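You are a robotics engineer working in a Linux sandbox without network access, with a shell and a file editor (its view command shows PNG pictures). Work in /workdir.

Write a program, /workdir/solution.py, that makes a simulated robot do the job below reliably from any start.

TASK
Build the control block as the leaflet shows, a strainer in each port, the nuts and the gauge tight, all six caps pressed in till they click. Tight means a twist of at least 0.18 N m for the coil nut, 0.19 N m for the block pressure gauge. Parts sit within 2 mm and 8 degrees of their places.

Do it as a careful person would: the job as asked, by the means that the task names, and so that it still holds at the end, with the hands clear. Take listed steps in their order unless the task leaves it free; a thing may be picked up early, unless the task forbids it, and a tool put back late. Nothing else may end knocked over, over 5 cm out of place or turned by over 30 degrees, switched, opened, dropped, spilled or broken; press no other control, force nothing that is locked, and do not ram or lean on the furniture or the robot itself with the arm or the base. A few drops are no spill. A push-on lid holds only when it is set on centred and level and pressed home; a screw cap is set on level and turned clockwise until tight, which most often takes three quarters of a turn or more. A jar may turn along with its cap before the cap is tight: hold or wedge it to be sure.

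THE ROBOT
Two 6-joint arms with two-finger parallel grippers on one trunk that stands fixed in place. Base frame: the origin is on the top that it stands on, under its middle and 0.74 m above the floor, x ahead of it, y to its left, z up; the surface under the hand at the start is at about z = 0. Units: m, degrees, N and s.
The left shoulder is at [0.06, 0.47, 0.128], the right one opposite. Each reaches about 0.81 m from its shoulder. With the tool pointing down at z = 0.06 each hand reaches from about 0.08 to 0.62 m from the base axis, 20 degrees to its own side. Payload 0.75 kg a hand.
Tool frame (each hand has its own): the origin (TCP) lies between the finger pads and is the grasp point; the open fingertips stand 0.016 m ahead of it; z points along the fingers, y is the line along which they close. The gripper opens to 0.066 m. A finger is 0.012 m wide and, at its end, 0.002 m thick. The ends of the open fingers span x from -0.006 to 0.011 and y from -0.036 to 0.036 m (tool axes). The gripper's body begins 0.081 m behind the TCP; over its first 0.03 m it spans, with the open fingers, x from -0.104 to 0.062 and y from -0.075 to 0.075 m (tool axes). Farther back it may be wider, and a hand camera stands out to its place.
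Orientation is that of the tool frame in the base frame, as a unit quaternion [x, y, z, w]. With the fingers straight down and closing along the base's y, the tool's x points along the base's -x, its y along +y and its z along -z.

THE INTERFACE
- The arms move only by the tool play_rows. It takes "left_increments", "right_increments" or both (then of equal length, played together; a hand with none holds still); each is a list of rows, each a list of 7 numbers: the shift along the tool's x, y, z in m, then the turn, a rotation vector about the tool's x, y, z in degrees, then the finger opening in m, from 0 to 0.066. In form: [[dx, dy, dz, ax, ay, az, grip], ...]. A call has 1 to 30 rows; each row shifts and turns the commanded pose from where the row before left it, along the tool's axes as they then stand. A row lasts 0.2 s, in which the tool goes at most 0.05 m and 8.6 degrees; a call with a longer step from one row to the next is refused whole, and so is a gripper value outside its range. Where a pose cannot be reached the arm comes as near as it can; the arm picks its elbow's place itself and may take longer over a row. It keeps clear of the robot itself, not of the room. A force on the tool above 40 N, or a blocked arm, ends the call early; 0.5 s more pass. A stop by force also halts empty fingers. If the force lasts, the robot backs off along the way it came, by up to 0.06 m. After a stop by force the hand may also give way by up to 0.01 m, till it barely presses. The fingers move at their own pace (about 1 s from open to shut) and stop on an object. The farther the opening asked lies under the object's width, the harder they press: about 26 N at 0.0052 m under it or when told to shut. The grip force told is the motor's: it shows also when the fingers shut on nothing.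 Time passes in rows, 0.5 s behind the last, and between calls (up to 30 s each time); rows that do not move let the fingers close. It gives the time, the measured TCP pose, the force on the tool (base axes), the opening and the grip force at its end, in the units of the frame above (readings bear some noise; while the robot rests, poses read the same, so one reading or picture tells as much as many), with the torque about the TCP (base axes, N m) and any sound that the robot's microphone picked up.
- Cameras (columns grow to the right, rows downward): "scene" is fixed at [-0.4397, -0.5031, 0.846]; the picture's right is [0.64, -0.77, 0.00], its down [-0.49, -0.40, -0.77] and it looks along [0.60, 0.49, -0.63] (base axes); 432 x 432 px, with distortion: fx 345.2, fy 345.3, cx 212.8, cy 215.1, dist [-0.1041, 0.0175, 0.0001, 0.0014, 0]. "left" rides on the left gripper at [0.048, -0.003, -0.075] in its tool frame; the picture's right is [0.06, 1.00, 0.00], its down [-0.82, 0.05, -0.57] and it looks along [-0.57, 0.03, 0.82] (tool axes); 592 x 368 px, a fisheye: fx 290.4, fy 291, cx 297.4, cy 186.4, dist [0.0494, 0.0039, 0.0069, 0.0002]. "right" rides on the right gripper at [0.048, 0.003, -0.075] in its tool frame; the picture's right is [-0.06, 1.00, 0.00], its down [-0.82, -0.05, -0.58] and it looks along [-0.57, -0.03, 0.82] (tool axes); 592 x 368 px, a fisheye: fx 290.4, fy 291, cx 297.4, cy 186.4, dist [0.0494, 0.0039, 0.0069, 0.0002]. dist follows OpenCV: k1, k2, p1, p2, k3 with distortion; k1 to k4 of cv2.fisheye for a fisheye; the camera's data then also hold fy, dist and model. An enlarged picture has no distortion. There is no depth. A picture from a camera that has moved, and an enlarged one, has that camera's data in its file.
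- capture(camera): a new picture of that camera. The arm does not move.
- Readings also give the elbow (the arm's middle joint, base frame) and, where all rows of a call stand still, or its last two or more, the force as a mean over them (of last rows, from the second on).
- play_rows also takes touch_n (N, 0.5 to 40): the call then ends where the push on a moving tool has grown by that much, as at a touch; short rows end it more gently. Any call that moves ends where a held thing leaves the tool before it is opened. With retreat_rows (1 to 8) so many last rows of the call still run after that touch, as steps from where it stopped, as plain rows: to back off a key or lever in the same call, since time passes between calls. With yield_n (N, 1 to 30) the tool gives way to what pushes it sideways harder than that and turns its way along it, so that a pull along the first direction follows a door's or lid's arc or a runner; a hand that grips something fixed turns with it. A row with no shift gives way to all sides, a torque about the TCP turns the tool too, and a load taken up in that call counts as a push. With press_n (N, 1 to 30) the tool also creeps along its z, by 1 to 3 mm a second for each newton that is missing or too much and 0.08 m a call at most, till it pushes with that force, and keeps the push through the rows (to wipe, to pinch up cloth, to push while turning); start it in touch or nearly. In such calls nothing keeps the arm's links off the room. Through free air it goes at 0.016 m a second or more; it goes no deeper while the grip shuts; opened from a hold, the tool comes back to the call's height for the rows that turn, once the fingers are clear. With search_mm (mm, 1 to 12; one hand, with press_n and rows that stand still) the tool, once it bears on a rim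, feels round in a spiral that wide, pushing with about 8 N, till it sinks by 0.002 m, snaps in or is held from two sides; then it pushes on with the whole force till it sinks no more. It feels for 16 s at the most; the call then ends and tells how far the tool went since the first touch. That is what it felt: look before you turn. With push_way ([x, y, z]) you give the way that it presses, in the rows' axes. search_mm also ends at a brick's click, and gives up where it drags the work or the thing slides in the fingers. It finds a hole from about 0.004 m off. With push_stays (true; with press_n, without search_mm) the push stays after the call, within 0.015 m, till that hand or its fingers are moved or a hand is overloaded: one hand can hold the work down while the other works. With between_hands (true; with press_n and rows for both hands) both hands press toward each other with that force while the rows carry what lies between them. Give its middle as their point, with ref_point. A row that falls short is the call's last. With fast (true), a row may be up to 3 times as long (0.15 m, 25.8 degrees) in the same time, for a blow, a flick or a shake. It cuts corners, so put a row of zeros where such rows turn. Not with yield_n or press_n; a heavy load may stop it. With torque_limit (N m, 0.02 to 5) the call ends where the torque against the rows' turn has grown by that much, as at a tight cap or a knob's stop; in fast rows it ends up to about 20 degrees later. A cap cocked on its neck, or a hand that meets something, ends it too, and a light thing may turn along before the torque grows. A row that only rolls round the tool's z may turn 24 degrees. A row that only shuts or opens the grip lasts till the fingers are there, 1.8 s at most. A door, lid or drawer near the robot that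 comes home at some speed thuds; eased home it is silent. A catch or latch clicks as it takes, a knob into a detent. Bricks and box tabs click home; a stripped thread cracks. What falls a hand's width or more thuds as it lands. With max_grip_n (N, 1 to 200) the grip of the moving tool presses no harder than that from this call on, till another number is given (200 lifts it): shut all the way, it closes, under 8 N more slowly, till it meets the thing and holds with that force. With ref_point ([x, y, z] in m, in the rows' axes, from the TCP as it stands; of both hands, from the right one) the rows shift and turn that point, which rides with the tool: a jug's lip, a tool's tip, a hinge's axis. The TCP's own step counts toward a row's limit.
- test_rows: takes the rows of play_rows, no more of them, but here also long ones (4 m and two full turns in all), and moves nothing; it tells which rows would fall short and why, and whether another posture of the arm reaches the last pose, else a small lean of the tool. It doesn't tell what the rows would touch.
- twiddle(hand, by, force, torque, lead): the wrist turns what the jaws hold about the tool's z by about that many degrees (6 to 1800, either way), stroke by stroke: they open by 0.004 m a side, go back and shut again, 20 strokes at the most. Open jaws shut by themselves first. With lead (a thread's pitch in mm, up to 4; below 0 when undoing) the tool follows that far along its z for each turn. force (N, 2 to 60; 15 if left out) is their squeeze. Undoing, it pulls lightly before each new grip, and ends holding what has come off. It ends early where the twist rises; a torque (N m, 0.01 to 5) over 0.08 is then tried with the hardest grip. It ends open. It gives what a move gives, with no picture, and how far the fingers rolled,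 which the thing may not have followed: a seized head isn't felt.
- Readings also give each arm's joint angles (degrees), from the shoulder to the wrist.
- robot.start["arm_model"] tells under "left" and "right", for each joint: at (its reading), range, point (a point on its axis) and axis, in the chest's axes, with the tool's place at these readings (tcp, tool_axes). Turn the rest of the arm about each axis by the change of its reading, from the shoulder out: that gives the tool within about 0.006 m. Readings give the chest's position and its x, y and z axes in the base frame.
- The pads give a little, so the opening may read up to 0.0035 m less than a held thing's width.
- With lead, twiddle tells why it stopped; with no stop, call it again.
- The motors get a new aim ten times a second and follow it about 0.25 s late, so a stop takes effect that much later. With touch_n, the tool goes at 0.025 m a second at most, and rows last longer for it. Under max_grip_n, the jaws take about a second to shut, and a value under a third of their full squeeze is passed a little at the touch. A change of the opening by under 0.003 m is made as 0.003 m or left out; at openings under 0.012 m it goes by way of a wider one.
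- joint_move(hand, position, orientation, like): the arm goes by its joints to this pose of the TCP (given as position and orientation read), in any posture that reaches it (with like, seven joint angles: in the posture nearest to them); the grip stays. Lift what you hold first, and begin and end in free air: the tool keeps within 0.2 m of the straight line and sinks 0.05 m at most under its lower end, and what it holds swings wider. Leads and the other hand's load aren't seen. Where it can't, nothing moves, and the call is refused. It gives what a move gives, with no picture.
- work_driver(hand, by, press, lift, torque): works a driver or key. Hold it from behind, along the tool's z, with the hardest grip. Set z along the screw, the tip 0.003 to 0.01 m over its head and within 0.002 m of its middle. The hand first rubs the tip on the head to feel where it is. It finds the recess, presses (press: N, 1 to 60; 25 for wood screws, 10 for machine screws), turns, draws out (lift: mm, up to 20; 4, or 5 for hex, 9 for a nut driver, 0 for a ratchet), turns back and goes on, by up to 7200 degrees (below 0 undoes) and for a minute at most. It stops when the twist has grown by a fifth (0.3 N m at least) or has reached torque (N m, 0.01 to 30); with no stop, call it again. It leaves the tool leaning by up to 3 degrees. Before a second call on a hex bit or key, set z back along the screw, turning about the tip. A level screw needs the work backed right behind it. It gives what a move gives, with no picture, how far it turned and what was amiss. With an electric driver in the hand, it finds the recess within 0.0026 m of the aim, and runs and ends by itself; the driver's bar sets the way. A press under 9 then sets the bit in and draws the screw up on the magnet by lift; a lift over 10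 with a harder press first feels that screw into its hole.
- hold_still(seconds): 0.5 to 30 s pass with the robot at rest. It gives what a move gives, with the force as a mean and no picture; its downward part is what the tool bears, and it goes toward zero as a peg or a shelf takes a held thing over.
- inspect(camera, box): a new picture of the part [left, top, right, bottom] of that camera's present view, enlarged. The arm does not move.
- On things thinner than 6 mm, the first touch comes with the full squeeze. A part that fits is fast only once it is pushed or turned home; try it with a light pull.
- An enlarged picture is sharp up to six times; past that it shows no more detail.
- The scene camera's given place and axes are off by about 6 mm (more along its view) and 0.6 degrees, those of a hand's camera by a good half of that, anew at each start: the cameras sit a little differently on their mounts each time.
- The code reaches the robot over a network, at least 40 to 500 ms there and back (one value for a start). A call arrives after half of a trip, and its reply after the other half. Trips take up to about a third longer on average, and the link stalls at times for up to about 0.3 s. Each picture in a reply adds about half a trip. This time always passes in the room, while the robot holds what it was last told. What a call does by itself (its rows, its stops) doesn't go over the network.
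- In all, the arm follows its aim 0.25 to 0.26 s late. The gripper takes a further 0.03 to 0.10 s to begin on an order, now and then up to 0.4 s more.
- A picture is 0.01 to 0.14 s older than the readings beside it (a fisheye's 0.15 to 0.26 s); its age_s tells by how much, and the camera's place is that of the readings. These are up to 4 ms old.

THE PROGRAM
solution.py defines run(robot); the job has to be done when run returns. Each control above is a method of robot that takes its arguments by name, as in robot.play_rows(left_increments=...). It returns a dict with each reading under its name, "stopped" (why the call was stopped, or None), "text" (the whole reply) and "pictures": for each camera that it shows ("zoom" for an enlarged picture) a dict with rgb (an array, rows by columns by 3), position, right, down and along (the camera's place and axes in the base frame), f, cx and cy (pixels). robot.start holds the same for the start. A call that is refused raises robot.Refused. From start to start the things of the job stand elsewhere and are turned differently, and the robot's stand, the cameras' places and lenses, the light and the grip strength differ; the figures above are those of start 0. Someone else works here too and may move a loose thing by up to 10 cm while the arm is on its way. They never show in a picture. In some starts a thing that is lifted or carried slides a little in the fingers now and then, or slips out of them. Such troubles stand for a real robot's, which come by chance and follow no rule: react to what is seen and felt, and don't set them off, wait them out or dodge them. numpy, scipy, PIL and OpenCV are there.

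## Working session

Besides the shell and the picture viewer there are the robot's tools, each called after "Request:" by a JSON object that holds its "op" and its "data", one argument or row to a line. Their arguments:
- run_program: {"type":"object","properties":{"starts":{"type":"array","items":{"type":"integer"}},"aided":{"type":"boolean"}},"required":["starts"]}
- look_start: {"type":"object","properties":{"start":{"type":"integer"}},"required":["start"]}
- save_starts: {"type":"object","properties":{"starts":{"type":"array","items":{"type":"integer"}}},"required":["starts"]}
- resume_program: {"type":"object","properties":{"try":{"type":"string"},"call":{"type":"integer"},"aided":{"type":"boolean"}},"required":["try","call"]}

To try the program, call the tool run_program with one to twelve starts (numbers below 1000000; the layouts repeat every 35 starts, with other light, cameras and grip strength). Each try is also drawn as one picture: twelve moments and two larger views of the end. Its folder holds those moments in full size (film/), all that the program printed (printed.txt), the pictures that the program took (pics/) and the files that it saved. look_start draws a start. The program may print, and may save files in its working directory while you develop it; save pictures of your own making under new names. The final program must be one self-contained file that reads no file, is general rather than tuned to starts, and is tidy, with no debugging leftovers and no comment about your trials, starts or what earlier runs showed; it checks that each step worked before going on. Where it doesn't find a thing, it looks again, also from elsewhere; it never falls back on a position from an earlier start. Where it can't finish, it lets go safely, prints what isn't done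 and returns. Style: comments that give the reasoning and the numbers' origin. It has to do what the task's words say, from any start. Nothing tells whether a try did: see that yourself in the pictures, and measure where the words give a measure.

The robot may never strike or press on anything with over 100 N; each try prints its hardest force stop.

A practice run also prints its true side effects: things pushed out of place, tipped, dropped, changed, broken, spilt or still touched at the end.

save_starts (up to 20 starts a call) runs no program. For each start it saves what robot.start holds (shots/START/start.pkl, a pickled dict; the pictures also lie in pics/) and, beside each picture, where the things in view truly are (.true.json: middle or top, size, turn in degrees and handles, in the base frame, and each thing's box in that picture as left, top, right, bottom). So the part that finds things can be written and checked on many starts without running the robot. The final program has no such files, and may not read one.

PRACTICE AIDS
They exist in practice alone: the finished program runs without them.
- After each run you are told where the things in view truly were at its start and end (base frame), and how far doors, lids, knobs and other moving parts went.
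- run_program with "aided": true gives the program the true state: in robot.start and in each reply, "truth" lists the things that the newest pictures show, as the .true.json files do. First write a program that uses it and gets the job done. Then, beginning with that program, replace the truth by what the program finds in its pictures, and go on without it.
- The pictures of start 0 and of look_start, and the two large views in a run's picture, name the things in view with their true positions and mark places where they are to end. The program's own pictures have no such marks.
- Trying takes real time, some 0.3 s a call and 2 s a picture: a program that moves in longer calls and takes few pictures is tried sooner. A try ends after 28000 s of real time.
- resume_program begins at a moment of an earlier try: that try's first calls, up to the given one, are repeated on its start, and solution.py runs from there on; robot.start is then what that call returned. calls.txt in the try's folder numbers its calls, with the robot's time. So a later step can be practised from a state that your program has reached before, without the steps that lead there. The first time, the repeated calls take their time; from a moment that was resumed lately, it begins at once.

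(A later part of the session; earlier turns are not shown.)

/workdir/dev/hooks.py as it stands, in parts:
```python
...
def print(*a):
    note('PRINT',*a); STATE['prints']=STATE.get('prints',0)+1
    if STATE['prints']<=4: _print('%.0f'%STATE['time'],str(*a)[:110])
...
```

```bash
cd /workdir && cp tmp/solution_v8.py solution.py && grep -v "^    {" runs/036_start55/printed.txt | sed -n 1,40p | cut -c1-200; grep "nut" runs/036_start55/printed.txt | grep -- "-0.065"; ls runs/036_start55/pics; cat dev/src/25_parts.py
```

```text
start t1406.8 [0.3431, -0.0634, 0.142] tw0.117 w0.0254 gf 32.7 F [3.3, 3.8, 2.1] j7 -164.3 None
0 t1407.9 [0.3428, -0.0632, 0.142] tw0.121 w0.0254 gf 33.5 F [0.8, 1.2, -0.2] j7 -154.5 None
1 t1408.9 [0.343, -0.0632, 0.142] tw0.109 w0.0254 gf 32.7 F [5.9, 6.8, 3.3] j7 -144.6 None
2 t1410.1 [0.3429, -0.0632, 0.142] tw0.098 w0.0254 gf 33.4 F [3.8, 4.1, 2.4] j7 -134.5 None
3 t1411.0 [0.3427, -0.0631, 0.142] tw0.111 w0.0254 gf 33.1 F [0.9, 1.1, 0.0] j7 -124.7 None
4 t1412.0 [0.3424, -0.0629, 0.1422] tw0.149 w0.0254 gf 32.6 F [5.0, 8.2, 3.3] j7 -114.8 None
5 t1412.9 [0.3423, -0.0627, 0.1423] tw0.153 w0.0254 gf 32.9 F [-3.6, -5.0, 0.6] j7 -104.7 None
6 t1413.9 [0.3424, -0.0625, 0.1423] tw0.111 w0.0254 gf 32.5 F [-2.3, -2.6, -0.2] j7 -94.6 None
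7 t1414.9 [0.3425, -0.0624, 0.1424] tw0.104 w0.0254 gf 32.9 F [-3.0, -5.5, 0.5] j7 -84.8 None
8 t1415.8 [0.3428, -0.0625, 0.1429] tw0.162 w0.0254 gf 33.4 F [-1.5, -3.4, 0.6] j7 -74.5 None
9 t1416.8 [0.3428, -0.0622, 0.1431] tw0.154 w0.0254 gf 32.9 F [-2.2, -2.4, -0.7] j7 -64.6 None
10 t1417.7 [0.343, -0.062, 0.1431] tw0.141 w0.0254 gf 32.9 F [-1.6, -2.7, 0.1] j7 -54.7 None
11 t1418.7 [0.3431, -0.0619, 0.1432] tw0.131 w0.0254 gf 32.6 F [3.6, 4.4, 1.3] j7 -44.8 None
12 t1419.7 [0.3432, -0.0619, 0.1431] tw0.120 w0.0254 gf 32.7 F [4.8, 5.3, 2.4] j7 -34.7 None
13 t1420.6 [0.3433, -0.0621, 0.143] tw0.130 w0.0254 gf 33.2 F [4.3, 6.8, 2.0] j7 -24.5 None
fast t1424.6 [0.3434, -0.0635, 0.1431] tw0.138 w0.0254 gf 32.8 F [2.1, 3.0, 0.9] j7 151.4 None
time_s: 1424.6
left_position: [0.2958, 0.4721, 0.2982]
left_orientation: [-0.024, 1.0, 0.006, -0.004]
left_wrist_force: [-0.6, -0.1, -0.3]
left_wrist_torque: [-0.01, 0.0, 0.02]
left_gripper_width: 0.0505
left_gripper_force: 0.0
left_joint angles: [0.1, -21.5, 0.0, 98.2, -0.7, 103.9, 2.6]
left_elbow: [0.0059, 0.47, 0.4289]
right_position: [0.3434, -0.0635, 0.1431]
right_orientation: [0.746, 0.666, 0.009, -0.006]
right_wrist_force: [2.1, 3.0, 0.9]
right_wrist_torque: [-0.09, 0.11, 0.14]
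right_gripper_width: 0.0254
right_gripper_force: 32.8
right_joint angles: [54.9, 27.8, 0.0, 66.5, 0.5, 84.5, 151.4]
right_elbow: [0.171, -0.3121, 0.366]
right joints allow a turn about the tool's z of: [20.0, -320.0]
chest position: [0.0, -0.0, 0.1281]
chest axes: [[1.0, 0.0, 0.0], [0.0, 1.0, 0.0], [0.0, 0.0, 1.0]]
    {'name': 'coil nut', 'centre': [0.345, -0.065, 0.125], 'size': [0.027, 0.027, 0.014], 'yaw': -43.0, 'tilt': 180, 'foot_top_z': [0.118, 0.132]}
    {'name': 'coil nut', 'centre': [0.345, -0.065, 0.126], 'size': [0.027, 0.027, 0.014], 'yaw': 177.0, 'tilt': 179, 'foot_top_z': [0.119, 0.133]}
    {'name': 'coil nut', 'centre': [0.345, -0.065, 0.126], 'size': [0.027, 0.027, 0.014], 'yaw': 2.0, 'tilt': 180, 'foot_top_z': [0.119, 0.133]}
881_right.json
881_right.png
882_zoom.json
882_zoom.png
898_right.json
898_right.png
899_zoom.json
899_zoom.png
901_right.json
901_right.png
902_zoom.json
902_zoom.png
# ---------------------------------------------------------------- the parts
# Sizes (mm) were measured in close hand-camera pictures. A part's frame has its origin in the
# middle of its foot and z along its axis, the way up in which it is fitted.

RAY_STEPS = np.r_[0.5, 1, 1.7, 2.5, np.arange(3.5, 14, 1.5), np.arange(15, 66, 3)] * MM


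class Shape:
    """What all parts have in common.

    `tint` weighs red, green and blue so as to set the part off from the blue table and the grey
    block, `turns` are the ways it can rest (upright first), `lumps` its convex pieces and
    `holds` the ways to take it: closing axis, width, pad point, and the least and the most
    degrees by which the hand is swung round that axis, from above.
    """
    reversible, wobbly = False, None  # whether both ends are alike; a rest in which it is not to be set down

    def __init__(self, name, colour, tint, turns, lumps, holds, polarity=1):
        self.name, self.colour, self.tint, self.polarity = name, colour, np.array(tint), polarity
        self.lumps, self.holds, self.corners = lumps, holds, np.concatenate(lumps)
        self.low, self.high = self.corners.min(0), self.corners.max(0)
        self.middle, self.span = (self.low + self.high) / 2, norm(self.high - self.low) / 2
        self.rests = [pose(-EZ * (self.corners @ R[2]).min() - R @ self.middle * (1, 1, 0), R) for R in turns]

    def outline(self, eye):
        """The edges seen from `eye`; those against the background use the part's tint."""
        X, along, outward, tint, sign = self.edges(eye).arrays()
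        ray = unit(eye - X)
        sunk = np.where(self.inside(X), 4 * MM, 0)[:, None, None]  # the gauge's hub lies under its rim
        seen = ~self.inside(X[:, None] + (RAY_STEPS[:, None] + sunk) * ray[:, None]).any(1)
        X, along, outward, tint, sign, ray = (a[seen] for a in (X, along, outward, tint, sign, ray))
        aside = unit(np.cross(ray, along))
        aside *= np.sign((aside * outward).sum(1))[:, None] * 0.25 * MM
        rim = ~self.inside((X + aside)[:, None] - RAY_STEPS[:, None] * ray[:, None]).any(1) & (sign == 0)
        return X, along, outward, np.where(rim[:, None], self.tint, tint), np.where(rim, self.polarity, sign)

    def spins(self, rest):
        """Whether the part looks the same however it is turned about the vertical."""
        return self.round and abs(self.rests[rest][2, 2]) > 0.99

    def fit(self, view, placing, spread, reaches):
        return Fit(view, self.outline, placing, spread, reaches, slack=1.5)


class Turned(Shape):
    """A round part: its (radius, height) profile, further (radius, height, polarity) circles,
    the holds across it (height, least and most swing) and the tilts (degrees) at which it can lie."""
    round = True

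    def __init__(self, name, colour, tint, profile, circles, across, tilts, polarity=1):
        self.profile = np.array(profile) * MM
        self.circles = [(r * MM, z * MM, sign) for r, z, sign in circles]
        r, z = self.profile.T
        self.height, self.levels = z[-1], z + np.arange(len(z)) * 1e-7
        ring = np.array([rz(a)[:, 0] for a in np.arange(24) * 15 * DEG])
        pieces = np.split(self.profile, np.flatnonzero(np.diff(z) == 0) + 1)
        lumps = [np.concatenate([ring * radius + EZ * level for radius, level in piece]) for piece in pieces]
        holds = [(EY, 2 * np.interp(level * MM, self.levels, r), EZ * level * MM, *swings) for level, *swings in across]
        holds.append((EZ, self.height, EZ * self.height / 2, 0, 0))
        self.reversible, self.flip = np.allclose(r, r[::-1]), pose(EZ * self.height, rx(np.pi))
        super().__init__(name, colour, tint, [ry(tilt * DEG) for tilt in (0, *tilts)], lumps, holds, polarity)

    def inside(self, X):
        radius = np.interp(X[..., 2], self.levels, self.profile[:, 0])
        return (norm(X[..., :2], axis=-1) < radius - 1e-4) & (X[..., 2] > 5e-5) & (X[..., 2] < self.height - 5e-5)

    def edges(self, eye):
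        edges = Outline()
        chain = np.r_[[(0, 0)], self.profile, [(0, self.height)]]
        steps = unit(np.diff(chain, axis=0))
        for (r, z), before, after in zip(self.profile, steps, steps[1:]):
            if before[0] * after[1] > before[1] * after[0]:  # hollow corners show no clear edge
                edges.circle((0, 0, z), r, int(20 + 1.5 * r / MM), slope=heading((before + after)[::-1] * [1, -1]))
        for (r0, z0), (r1, z1) in zip(self.profile, self.profile[1:]):
            if r0 == r1 and z1 - z0 > 3 * MM:
                edges.flanks(eye, EZ * z0, r0, z1 - z0, int((z1 - z0) / (1.5 * MM)))
        for r, z, sign in self.circles:
            edges.circle((0, 0, z), r, int(10 + 2.5 * r / MM), BRIGHT, sign)
        return edges


class Strainer(Turned):
    """The strainer: a grey mesh between two brass rings that are a little stouter."""

    def edges(self, eye):
        edges = super().edges(eye)
        for z, inward in ((3.9 * MM, 1), (18.1 * MM, -1)):
            near = (eye[2] - z) * inward < 0  # the nearer ring hides some mesh, the mesh some of the other ring
            edges.circle((0, 0, z), (6.9 if near else 6.5) * MM, 30, WARM, 1, inward * 90 * DEG)
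            if near:
                edges.circle((0, 0, z - inward * 3.3 * MM), 4.9 * MM, 22)
        return edges


class Coil(Shape):
    """The coil: a body round the bore and a terminal block on its -x side."""
    round, wobbly = False, 2  # on the terminal's end
    # middle x, half length, half width, corner radius, bottom, top
    BLOCKS = np.array([(0, 20, 18, 4.5, 0, 44), (-31, 12, 11.5, 2.5, 0, 28)]) * MM
    SOCKET = np.array([-31.5, 0, 28]) * MM
    BEVEL = 0.6 * MM
    flip, FLIPPED_RESTS = pose(EZ * 0.044, rx(np.pi)), (3, 1, 2, 0, 5, 4)

    def __init__(self):
        lumps = [np.array([(x + a * (length - c), b * (width - d), z) for a in (-1, 1) for b in (-1, 1)
                           for c, d in ((0, r / 2), (r / 2, 0)) for z in (z0, z1)])
                 for x, length, width, r, z0, z1 in self.BLOCKS]
        turns = [ry(a * DEG) for a in (0, 90, -90, 180)] + [rx(a * DEG) for a in (90, -90)]
        holds = [(EY, 0.036, EZ * 0.030, 0, 135), (EY, 0.036, EZ * 0.014, 90, 180), (EX, 0.040, EZ * 0.037, 0, 30),
                 (EZ, 0.044, EZ * 0.022, 0, 180)]
        super().__init__("coil", "black", -BRIGHT, turns, lumps, holds)

    def inside(self, X):
        found = False
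        for x, length, width, r, z0, z1 in self.BLOCKS:
            d = norm(np.maximum(np.abs(X[..., :2] - (x, 0)) - (length - r, width - r), 0), axis=-1) - r
            e = np.abs(X[..., 2] - (z0 + z1) / 2) - (z1 - z0) / 2
            found = found | ((d < -1e-4) & (e < -1e-4) & (d + e < -self.BEVEL - 1e-4))
        return found

    def edges(self, eye):
        edges = Outline()
        for x, length, width, r, z0, z1 in self.BLOCKS:
            for out, along, half, span in ((EX, EY, length, width), (EY, EX, width, length)):
                for side, (z, up), (a, b) in itertools.product((-1, 1), ((z0, -1), (z1, 1)), ((1, 0), (0, 1))):
                    middle = EX * x + side * out * (half - a * self.BEVEL) + EZ * (z - up * b * self.BEVEL)
                    edges.line(middle - along * (span - r), middle + along * (span - r),
                               side * out * (1 + b) + EZ * up * (1 + a), int(span / (2 * MM)))
            for a, b in itertools.product((-1, 1), (-1, 1)):
                edges.flanks(eye, np.array([x + a * (length - r), b * (width - r), z0 + MM]), r, z1 - z0 - 2 * MM, 10)
        for z in (0, 0.044):
            edges.circle((0, 0, z), 0.0069, 30, BRIGHT, -1)
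        edges.circle(self.SOCKET, 0.0073, 30, BRIGHT, 1)
        return edges


STRAINER = Strainer("strainer", "metal", WARM, [(6.3, 0), (6.9, 0.6), (6.9, 21.4), (6.3, 22)],
                    [], [(18, 0, 90), (11, 80, 90)], [90])
PORT_CAP = Turned("port cap", "red", (1, -1, 0),
                  [(5.8, 0), (7, 1.2), (7, 8), (13, 8), (13, 10.5), (10, 10.5), (10, 23), (9, 24)],
                  [], [(18.5, 0, 70), (3.5, 120, 180)], [48.6, 103.5, 180])
GAUGE = Turned("gauge", "metal", (1, 0, -0.5),
               [(5.3, 0), (6.1, 0.8), (6.1, 17.2), (8, 17.2), (8, 27), (23.4, 27), (24.3, 27.9), (24.3, 47.4),
                (24.3, 50), (23.8, 50.5)], [(22.2, 50.5, 0), (1.8, 48.8, -1)], [(41, 0, 180)], [56, 90, 180],
               polarity=0)
SPACER = Turned("spacer", "green", (-0.7, 1.4, -0.7), [(13.6, 0), (14, 0.4), (14, 8.6), (13.6, 9)],
                [(7.7, 9, 0), (7.7, 0, 0)], [(6, 0, 90)], [90])
COIL = Coil()
NUT = Turned("nut", "metal", WARM, [(12.6, 0), (13.2, 0.6), (13.2, 13.4), (12.6, 14)],
             [(6.8, 14, 0), (6.8, 0, 0)], [(7, 0, 90)], [90])
TERMINAL_CAP = Turned("terminal cap", "yellow", (0.4, 0.4, -0.8),
                      [(5.8, 0), (7, 1.2), (7, 8), (9.5, 8), (9.5, 22.6), (8.1, 24)],
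                      [], [(17, 0, 135), (13, 135, 180)], [90, 180])
SHAPES = [STRAINER, PORT_CAP, GAUGE, SPACER, COIL, NUT, TERMINAL_CAP]
```

```bash
cd /workdir && grep -n "reversible\|\.flip\|FLIPPED" dev/src/*.py | cut -c1-220; cat dev/src/70_plan.py; ls runs/035_start55/pics | tr '\n' ' ' | sed 's/_zoom//g' | sed 's/[0-9]*\.json //g' | cut -c1-1500
```

```text
dev/src/25_parts.py:16:    reversible, wobbly = False, None  # whether both ends are alike; a rest in which it is not to be set down
dev/src/25_parts.py:60:        self.reversible, self.flip = np.allclose(r, r[::-1]), pose(EZ * self.height, rx(np.pi))
dev/src/25_parts.py:102:    flip, FLIPPED_RESTS = pose(EZ * 0.044, rx(np.pi)), (3, 1, 2, 0, 5, 4)
dev/src/50_detect.py:136:        yield Part(COIL, part.T @ COIL.flip, COIL.FLIPPED_RESTS[part.rest])
dev/src/60_bench.py:338:                if shape.reversible and planned.T[:3, 2] @ part.T[:3, 2] < 0:
dev/src/60_bench.py:339:                    part.T = part.T @ shape.flip
dev/src/70_plan.py:149:        ends = [np.eye(4), self.shape.flip] if self.shape.reversible else [np.eye(4)]
# ---------------------------------------------------------------- choosing arm, grip and way

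HOVER = 0.045  # the hand stops this far over a part to look at it
ROOMS = (0.012, 0.009, 0.006, 0.004)  # the fingers open this much wider than the part, as space allows
RELAY = 5.0  # setting a part down and taking it anew, in the units of effort()


class Seat:
    """Where a part belongs. `home` is its pose there; its foot meets the hole or the stem `mouth`
    higher up, and the fingers can take it down to `handed` over home."""

    def __init__(self, shape, home, mouth, handed):
        self.shape, self.home, self.mouth, self.handed = shape, home, mouth, handed
        self.on_stem, self.snaps = shape in (SPACER, COIL, NUT), shape in (PORT_CAP, TERMINAL_CAP)
        self.twist = {NUT: 0.18, GAUGE: 0.19}.get(shape)  # N m that the task calls tight
        self.part, self.clicked, self.pushes, self.done = None, False, 0, False

    def at_home(self):
        return self.part is not None and (self.part.T - self.home)[2, 3] < 2 * MM


@functools.cache
def grips_of(shape):
    """Tool poses in the part's frame, from all round each closing axis, and the widths they hold."""
    grips, widths = [], []
    for axis, width, point, least, most in shape.holds:
        sides = (1,) if shape.round and axis is EY else (1, -1)  # a round part's spin gives the other side
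        for angle, side in itertools.product((*range(-170, 181, 10), -135, -45, 45, 135), sides):
            if least <= abs(angle) <= most:
                R = swing(EY, axis) @ ry(angle * DEG) @ np.diag([-side, side, -1.0])
                grips.append(pose(point - R @ PAD, R))
                widths.append(width)
    return np.array(grips), np.array(widths)


def headroom(tools, width, level):
    """How far the tool poses must be raised to keep the open fingers' ends 1.5 mm over the level."""
    x, y, z = np.moveaxis(np.abs(tools[..., 2, :3]), -1, 0)
    return np.maximum(level + 1.5 * MM + 0.0058 * x + (width / 2 + 0.008) * y + 0.016 * z - tools[..., 2, 3], 0)


def opening_for(arm, tool, width, solids):
    """The opening that leaves the fingers about as much room outside as inside."""
    q = arm.joints_for(moved(tool, EZ * np.array([[0], [0.008], [0.02]])))
    solids = standing_over(apply(tool, PAD)[2] - 4 * MM, solids)
    gaps = [min(room / 2, 1.5 * clearance(arm, q, finger_balls(width + room), solids).min()) for room in ROOMS]
    return width + ROOMS[np.argmax(gaps)]


def standing_over(level, solids):
    """The solids that the fingers can meet while they stay over that level."""
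    return [solid for solid in solids if solid.high[2] > level + MM]


def strain(value, easy, most):
    """No effort up to `easy`. Beyond it, more than two relays, so that only a part in a fix is taken so."""
    share = (value - easy) / (most - easy)
    return np.where(share > 1, np.inf, 2 * RELAY * (share > 0) * (1 + share))


def effort(arm, tools, width, solids, heights, level=0.0):
    """How awkward the tool poses are, when raised by each of `heights`; infinite if they cannot be taken.

    One unit is a lean of 30 degrees, an elbow 15 degrees into its weak stretch, a hand 6 mm into
    the berth that the robot keeps from itself (as if its fingers were wide open), or a gap of 7 mm.
    """
    q = arm.joints_for(moved(tools, EZ * np.array(heights)[:, None, None]))
    spare = np.minimum(q - JOINT_LOW + np.eye(6)[2] * 4 * DEG, JOINT_HIGH - q).min((0, 2))  # for small corrections
    cost = np.where(arm.allows(q).all(0), strain(-spare, -3.5 * DEG, -1.5 * DEG), np.inf)
    cost += (np.arccos(np.clip(-tools[:, 2, 2], -1, 1)) / (30 * DEG)) ** 2
    cost += (np.maximum(45 * DEG - q[..., 2].min(0), 0) / (15 * DEG)) ** 2
    hand = forward(arm.hand, q[0])[:, :3] @ np.c_[WIDE_HAND[:, :3], np.ones(len(WIDE_HAND))].T
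    foot = norm(hand - np.c_[[*shoulder(arm.hand)[:2], 0.06]], axis=1) - WIDE_HAND[:, 3]
    cost += (np.maximum(arm.berth - foot.min(1), 0) / (6 * MM)) ** 2
    gap = np.full(len(tools), 0.014)
    for raised, (balls, near) in itertools.product(q, ((BODY_BALLS, solids + [level_slab(0)]),
                                                       (finger_balls(width + 6 * MM), standing_over(level, solids)))):
        alive = np.isfinite(cost) & (gap > -MM)
        if alive.any():
            gap[alive] = np.minimum(gap[alive], clearance(arm, raised[alive], balls, near))
    return cost + 0.014 / np.maximum(gap, MM) - 1 + strain(-gap, -MM, MM)  # the fingers can open 1 mm less a side


class Planner:
    """Finds the least effort by which parts of one shape get to their seats.

    A part may have to be set down on the way: to pass it to the other arm, to stand it up or to
    take it at another angle. `whim` adds chance to the efforts, so that a retry goes another way.
    """

    def __init__(self, bench, shape, whim=0.0):
        self.bench, self.shape, self.whim = bench, shape, whim
        self.grips, self.widths = grips_of(shape)
        self.spins = pose(R=rz(np.arange(36 if shape.round else 1) * 10 * DEG))
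        self.random = np.random.default_rng(round(whim * 1000))

    def reckon(self, places, grips, widths, solids, heights, lean, level=0.0, bearable=np.inf):
        """For each place, arm and grip: the least effort, and the part's pose spun about its axis to suit."""
        spun = np.array(places)[:, None] @ self.spins
        tools = spun[:, :, None] @ grips
        lift = headroom(tools, widths, level)
        askew = np.abs(tools[..., 2, 1])  # one finger over the other
        pain = (strain(np.arccos(np.clip(-tools[..., 2, 2], -1, 1)), lean, 1.3 * lean) + strain(lift, 3 * MM, 5 * MM)
                + strain(askew, np.sin(22 * DEG), np.sin(35 * DEG)) + 6 * askew)
        cost = np.full((len(self.bench.arms), *pain.shape), np.inf)
        for (k, arm), width in itertools.product(enumerate(self.bench.arms), set(widths)):
            these = (pain < bearable) & (widths == width)
            if these.any():
                cost[k][these] = effort(arm, moved(tools[these], EZ * lift[these, None]), width, solids, heights, level)
        cost = (cost + pain + self.whim * self.random.random(cost.shape)).swapaxes(0, 1)
        return cost.min(2), spun[np.arange(len(spun))[:, None, None], cost.argmin(2)]

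    def at_rest(self, places, grips, widths, but=None, bearable=np.inf):
        return self.reckon(places, grips, widths, self.bench.solids(but), (0, 0.015, HOVER), 51 * DEG,
                           underside(self.shape, places[0]), bearable)

    def at_seat(self, seat, grips, widths, but=None):
        """A straight push is best made with straight fingers, so a lean is limited to about 30 degrees here."""
        low = seat.handed + 5 * MM * (seat.shape is STRAINER)  # the fingers' ends stop on the block there
        heights, solids = np.linspace(0, seat.mouth + 0.008 - low, 3), self.bench.solids(but)
        cost, places = self.reckon([moved(seat.home, EZ * low)], grips, widths, solids, heights, 33 * DEG)
        return cost[0], moved(places[0], -EZ * low)

    def relays(self, lying):
        """Open places on the table in front of the block, as (pose, rest); in all rests, if `lying`."""
        spots = self.bench.open_spots(self.shape, (0.19, 0, 0))
        return [(pose(spot, rz(yaw)) @ resting, rest) for rest, resting in enumerate(self.shape.rests)
                if rest == 0 or lying and rest != self.shape.wobbly for spot in spots[:4 if rest else None]
                for yaw in np.arange(1 if self.shape.spins(rest) else 8) * 45 * DEG]

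    def regrips(self, relays):
        """The effort of each arm and grip at each relay."""
        return self.at_rest([T for T, _ in relays], self.grips, self.widths, bearable=RELAY)[0]

    def onward(self, seat, regrips, but=None):
        """The effort left once an arm has a grip, and once the part rests at each relay."""
        left = self.at_seat(seat, self.grips, self.widths, but)[0]
        for _ in range(4):
            resting = RELAY + (regrips + left).min((1, 2))
            left = np.minimum(left, (regrips + resting[:, None, None]).min(0))
        return left, resting

    def choose_pick(self, parts, seats):
        """The easiest job out of the best sharing of the parts among the seats.

        Returns seat, arm, part, grip and width, or None if no grip will do.
        """
        regrips = self.regrips(self.relays(any(part.rest for part in parts)))
        ends = [np.eye(4), self.shape.flip] if self.shape.reversible else [np.eye(4)]
        picks = [self.at_rest(part.T @ ends, self.grips, self.widths, part) for part in parts]
        onward = [self.onward(seat, regrips, parts[0])[0] for seat in seats]
        total = np.array([[cost + left for left in onward] for cost, _ in picks])
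        least = np.minimum(total.min((2, 3, 4)), 1000)
        p, s = min(zip(*linear_sum_assignment(least)), key=least.__getitem__)
        if least[p, s] < 1000:
            end, k, g = np.unravel_index(total[p, s].argmin(), total[p, s].shape)
            parts[p].T = picks[p][1][end, k, g]
            self.least = least[p, s]  #D
            return seats[s], self.bench.arms[k], parts[p], self.grips[g], self.widths[g]

    def choose_release(self, arm, seat):
        """Where the part goes as it truly lies in the hand: its pose, and its rest if that is not the seat."""
        k, grip, width = self.bench.arms.index(arm), inv(arm.load.T), np.array([arm.width + 1.4 * MM])
        direct, place = self.at_seat(seat, grip[None], width)
        if direct[k, 0] > RELAY:
            relays = self.relays(arm.load.rest or self.whim)
            cost, spun = self.at_rest([T for T, _ in relays], grip[None], width)
            cost = cost[:, k, 0] + self.onward(seat, self.regrips(relays))[1]
            if cost.min() < direct[k, 0]:
                return spun[cost.argmin(), k, 0], relays[cost.argmin()][1]
        if np.isinf(direct[k, 0]):
            raise Setback(f"no place for the {self.shape.name} as it lies in the hand")
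        return place[k, 0], None
000_left000_left.png 000_right000_right.png 000_scene000_scene.png 006.png 008.png 010.png 013.png 015.png 018.png 020.png 023.png 025.png 028.png 030.png 034.png 037.png 039.png 042.png 044.png 047.png 049.png 052.png 054.png 057.png 059.png 062.png 064.png 068.png 070.png 073.png 077.png 079.png 082.png 086.png 088.png 091.png 093.png 098.png 101.png 103.png 107.png 116.png 118.png 128.png 130.png 139.png 143.png 155.png 158.png 170.png 174.png 185.png 188.png 196.png 198.png 210.png 212.png 221.png 223.png 236.png 238.png 247.png 249.png 261.png 263.png 275.png 278.png 288.png 346.png 350.png 358.png 362.png 371.png 373.png 381.png 384.png 397.png 399.png 407.png 411.png 423.png 425.png 435.png 438.png 452.png 454.png 464.png 466.png 480.png 483.png 486.png 489.png 499.png 501.png 512.png 515.png 526.png 528.png 537.png 614.png 616.png 618.png 626.png 628.png 638.png 717.png 719.png 723.png 731.png 737.png 739.png 747.png 750.png 758.png 
```

View /workdir/runs/036_start55/pics/882_zoom.png

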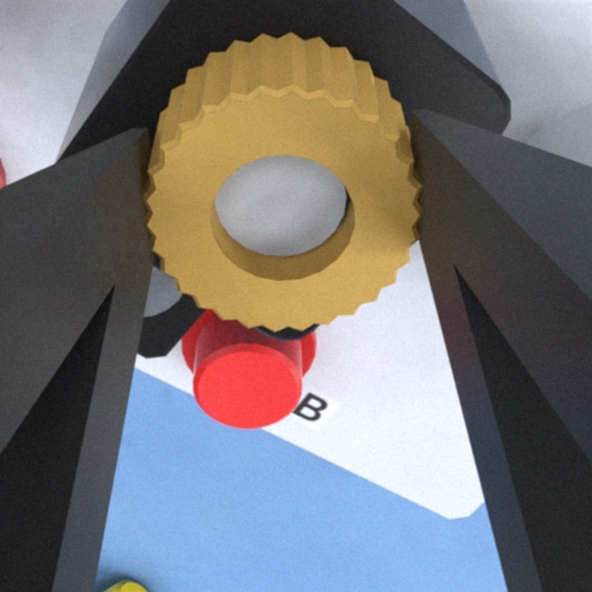

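```bash
cd /workdir && python3 - <<'EOF'
import cv2, numpy as np, glob, re
fs = sorted(glob.glob('runs/035_start55/pics/*_zoom.png'), key=lambda f:int(re.findall(r'/(\d+)_',f)[-1]))
fs = [f for f in fs if 490 <= int(re.findall(r'/(\d+)_',f)[-1]) <= 760]
ims=[]
for f in fs:
    im=cv2.resize(cv2.imread(f),(256,256),interpolation=cv2.INTER_AREA)
    cv2.putText(im,re.findall(r'/(\d+)_',f)[-1],(4,18),0,0.6,(0,0,255),2)
    ims.append(im)
while len(ims)%6: ims.append(ims[0]*0)
cv2.imwrite('tmp/a.png',np.vstack([np.hstack(ims[i:i+6]) for i in range(0,len(ims),6)]))
EOF
```

```text
(no output)
```

View /workdir/tmp/a.png

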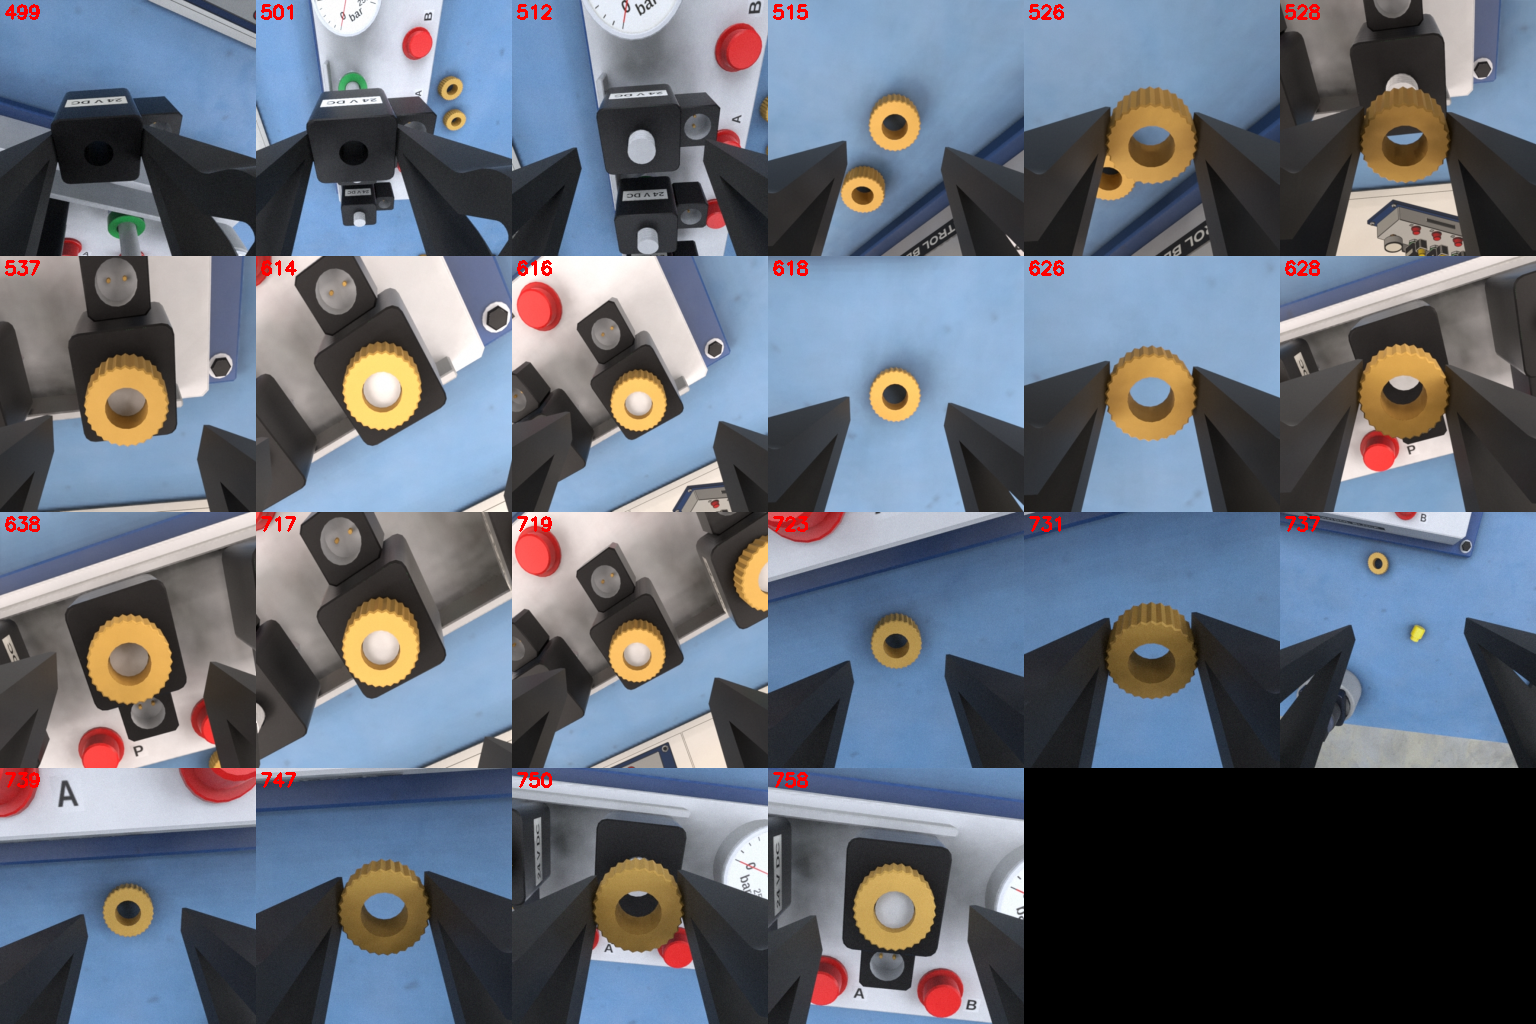

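```bash
cd /workdir && python3 - <<'EOF'
import cv2, numpy as np
ims=[]
for n in (731,747,638,758):
    im=cv2.imread('runs/035_start55/pics/%d_zoom.png'%n); print(im.shape)
    h=im.shape[0]
    im=im[int(h*.27):int(h*.83),int(h*.22):int(h*.78)]
    im=cv2.resize(im,(640,640),interpolation=cv2.INTER_CUBIC)
    im=np.clip(im*(1.7 if n in (731,747) else 1.1),0,255).astype(np.uint8)
    cv2.putText(im,str(n),(4,28),0,1,(0,0,255),2)
    ims.append(im)
cv2.imwrite('tmp/a.png',np.vstack([np.hstack(ims[:2]),np.hstack(ims[2:])]))
EOF
grep -h "^seat\|^FINISH\|^down\|^PICK" runs/0*/log.txt | awk '/PICK/{p=$2} p=="nut" && (/^down/ || /^seat/) {print}' | tail -40 | cut -c1-160
```

```text
(592, 592, 3)
(592, 592, 3)
(592, 592, 3)
(592, 592, 3)
```

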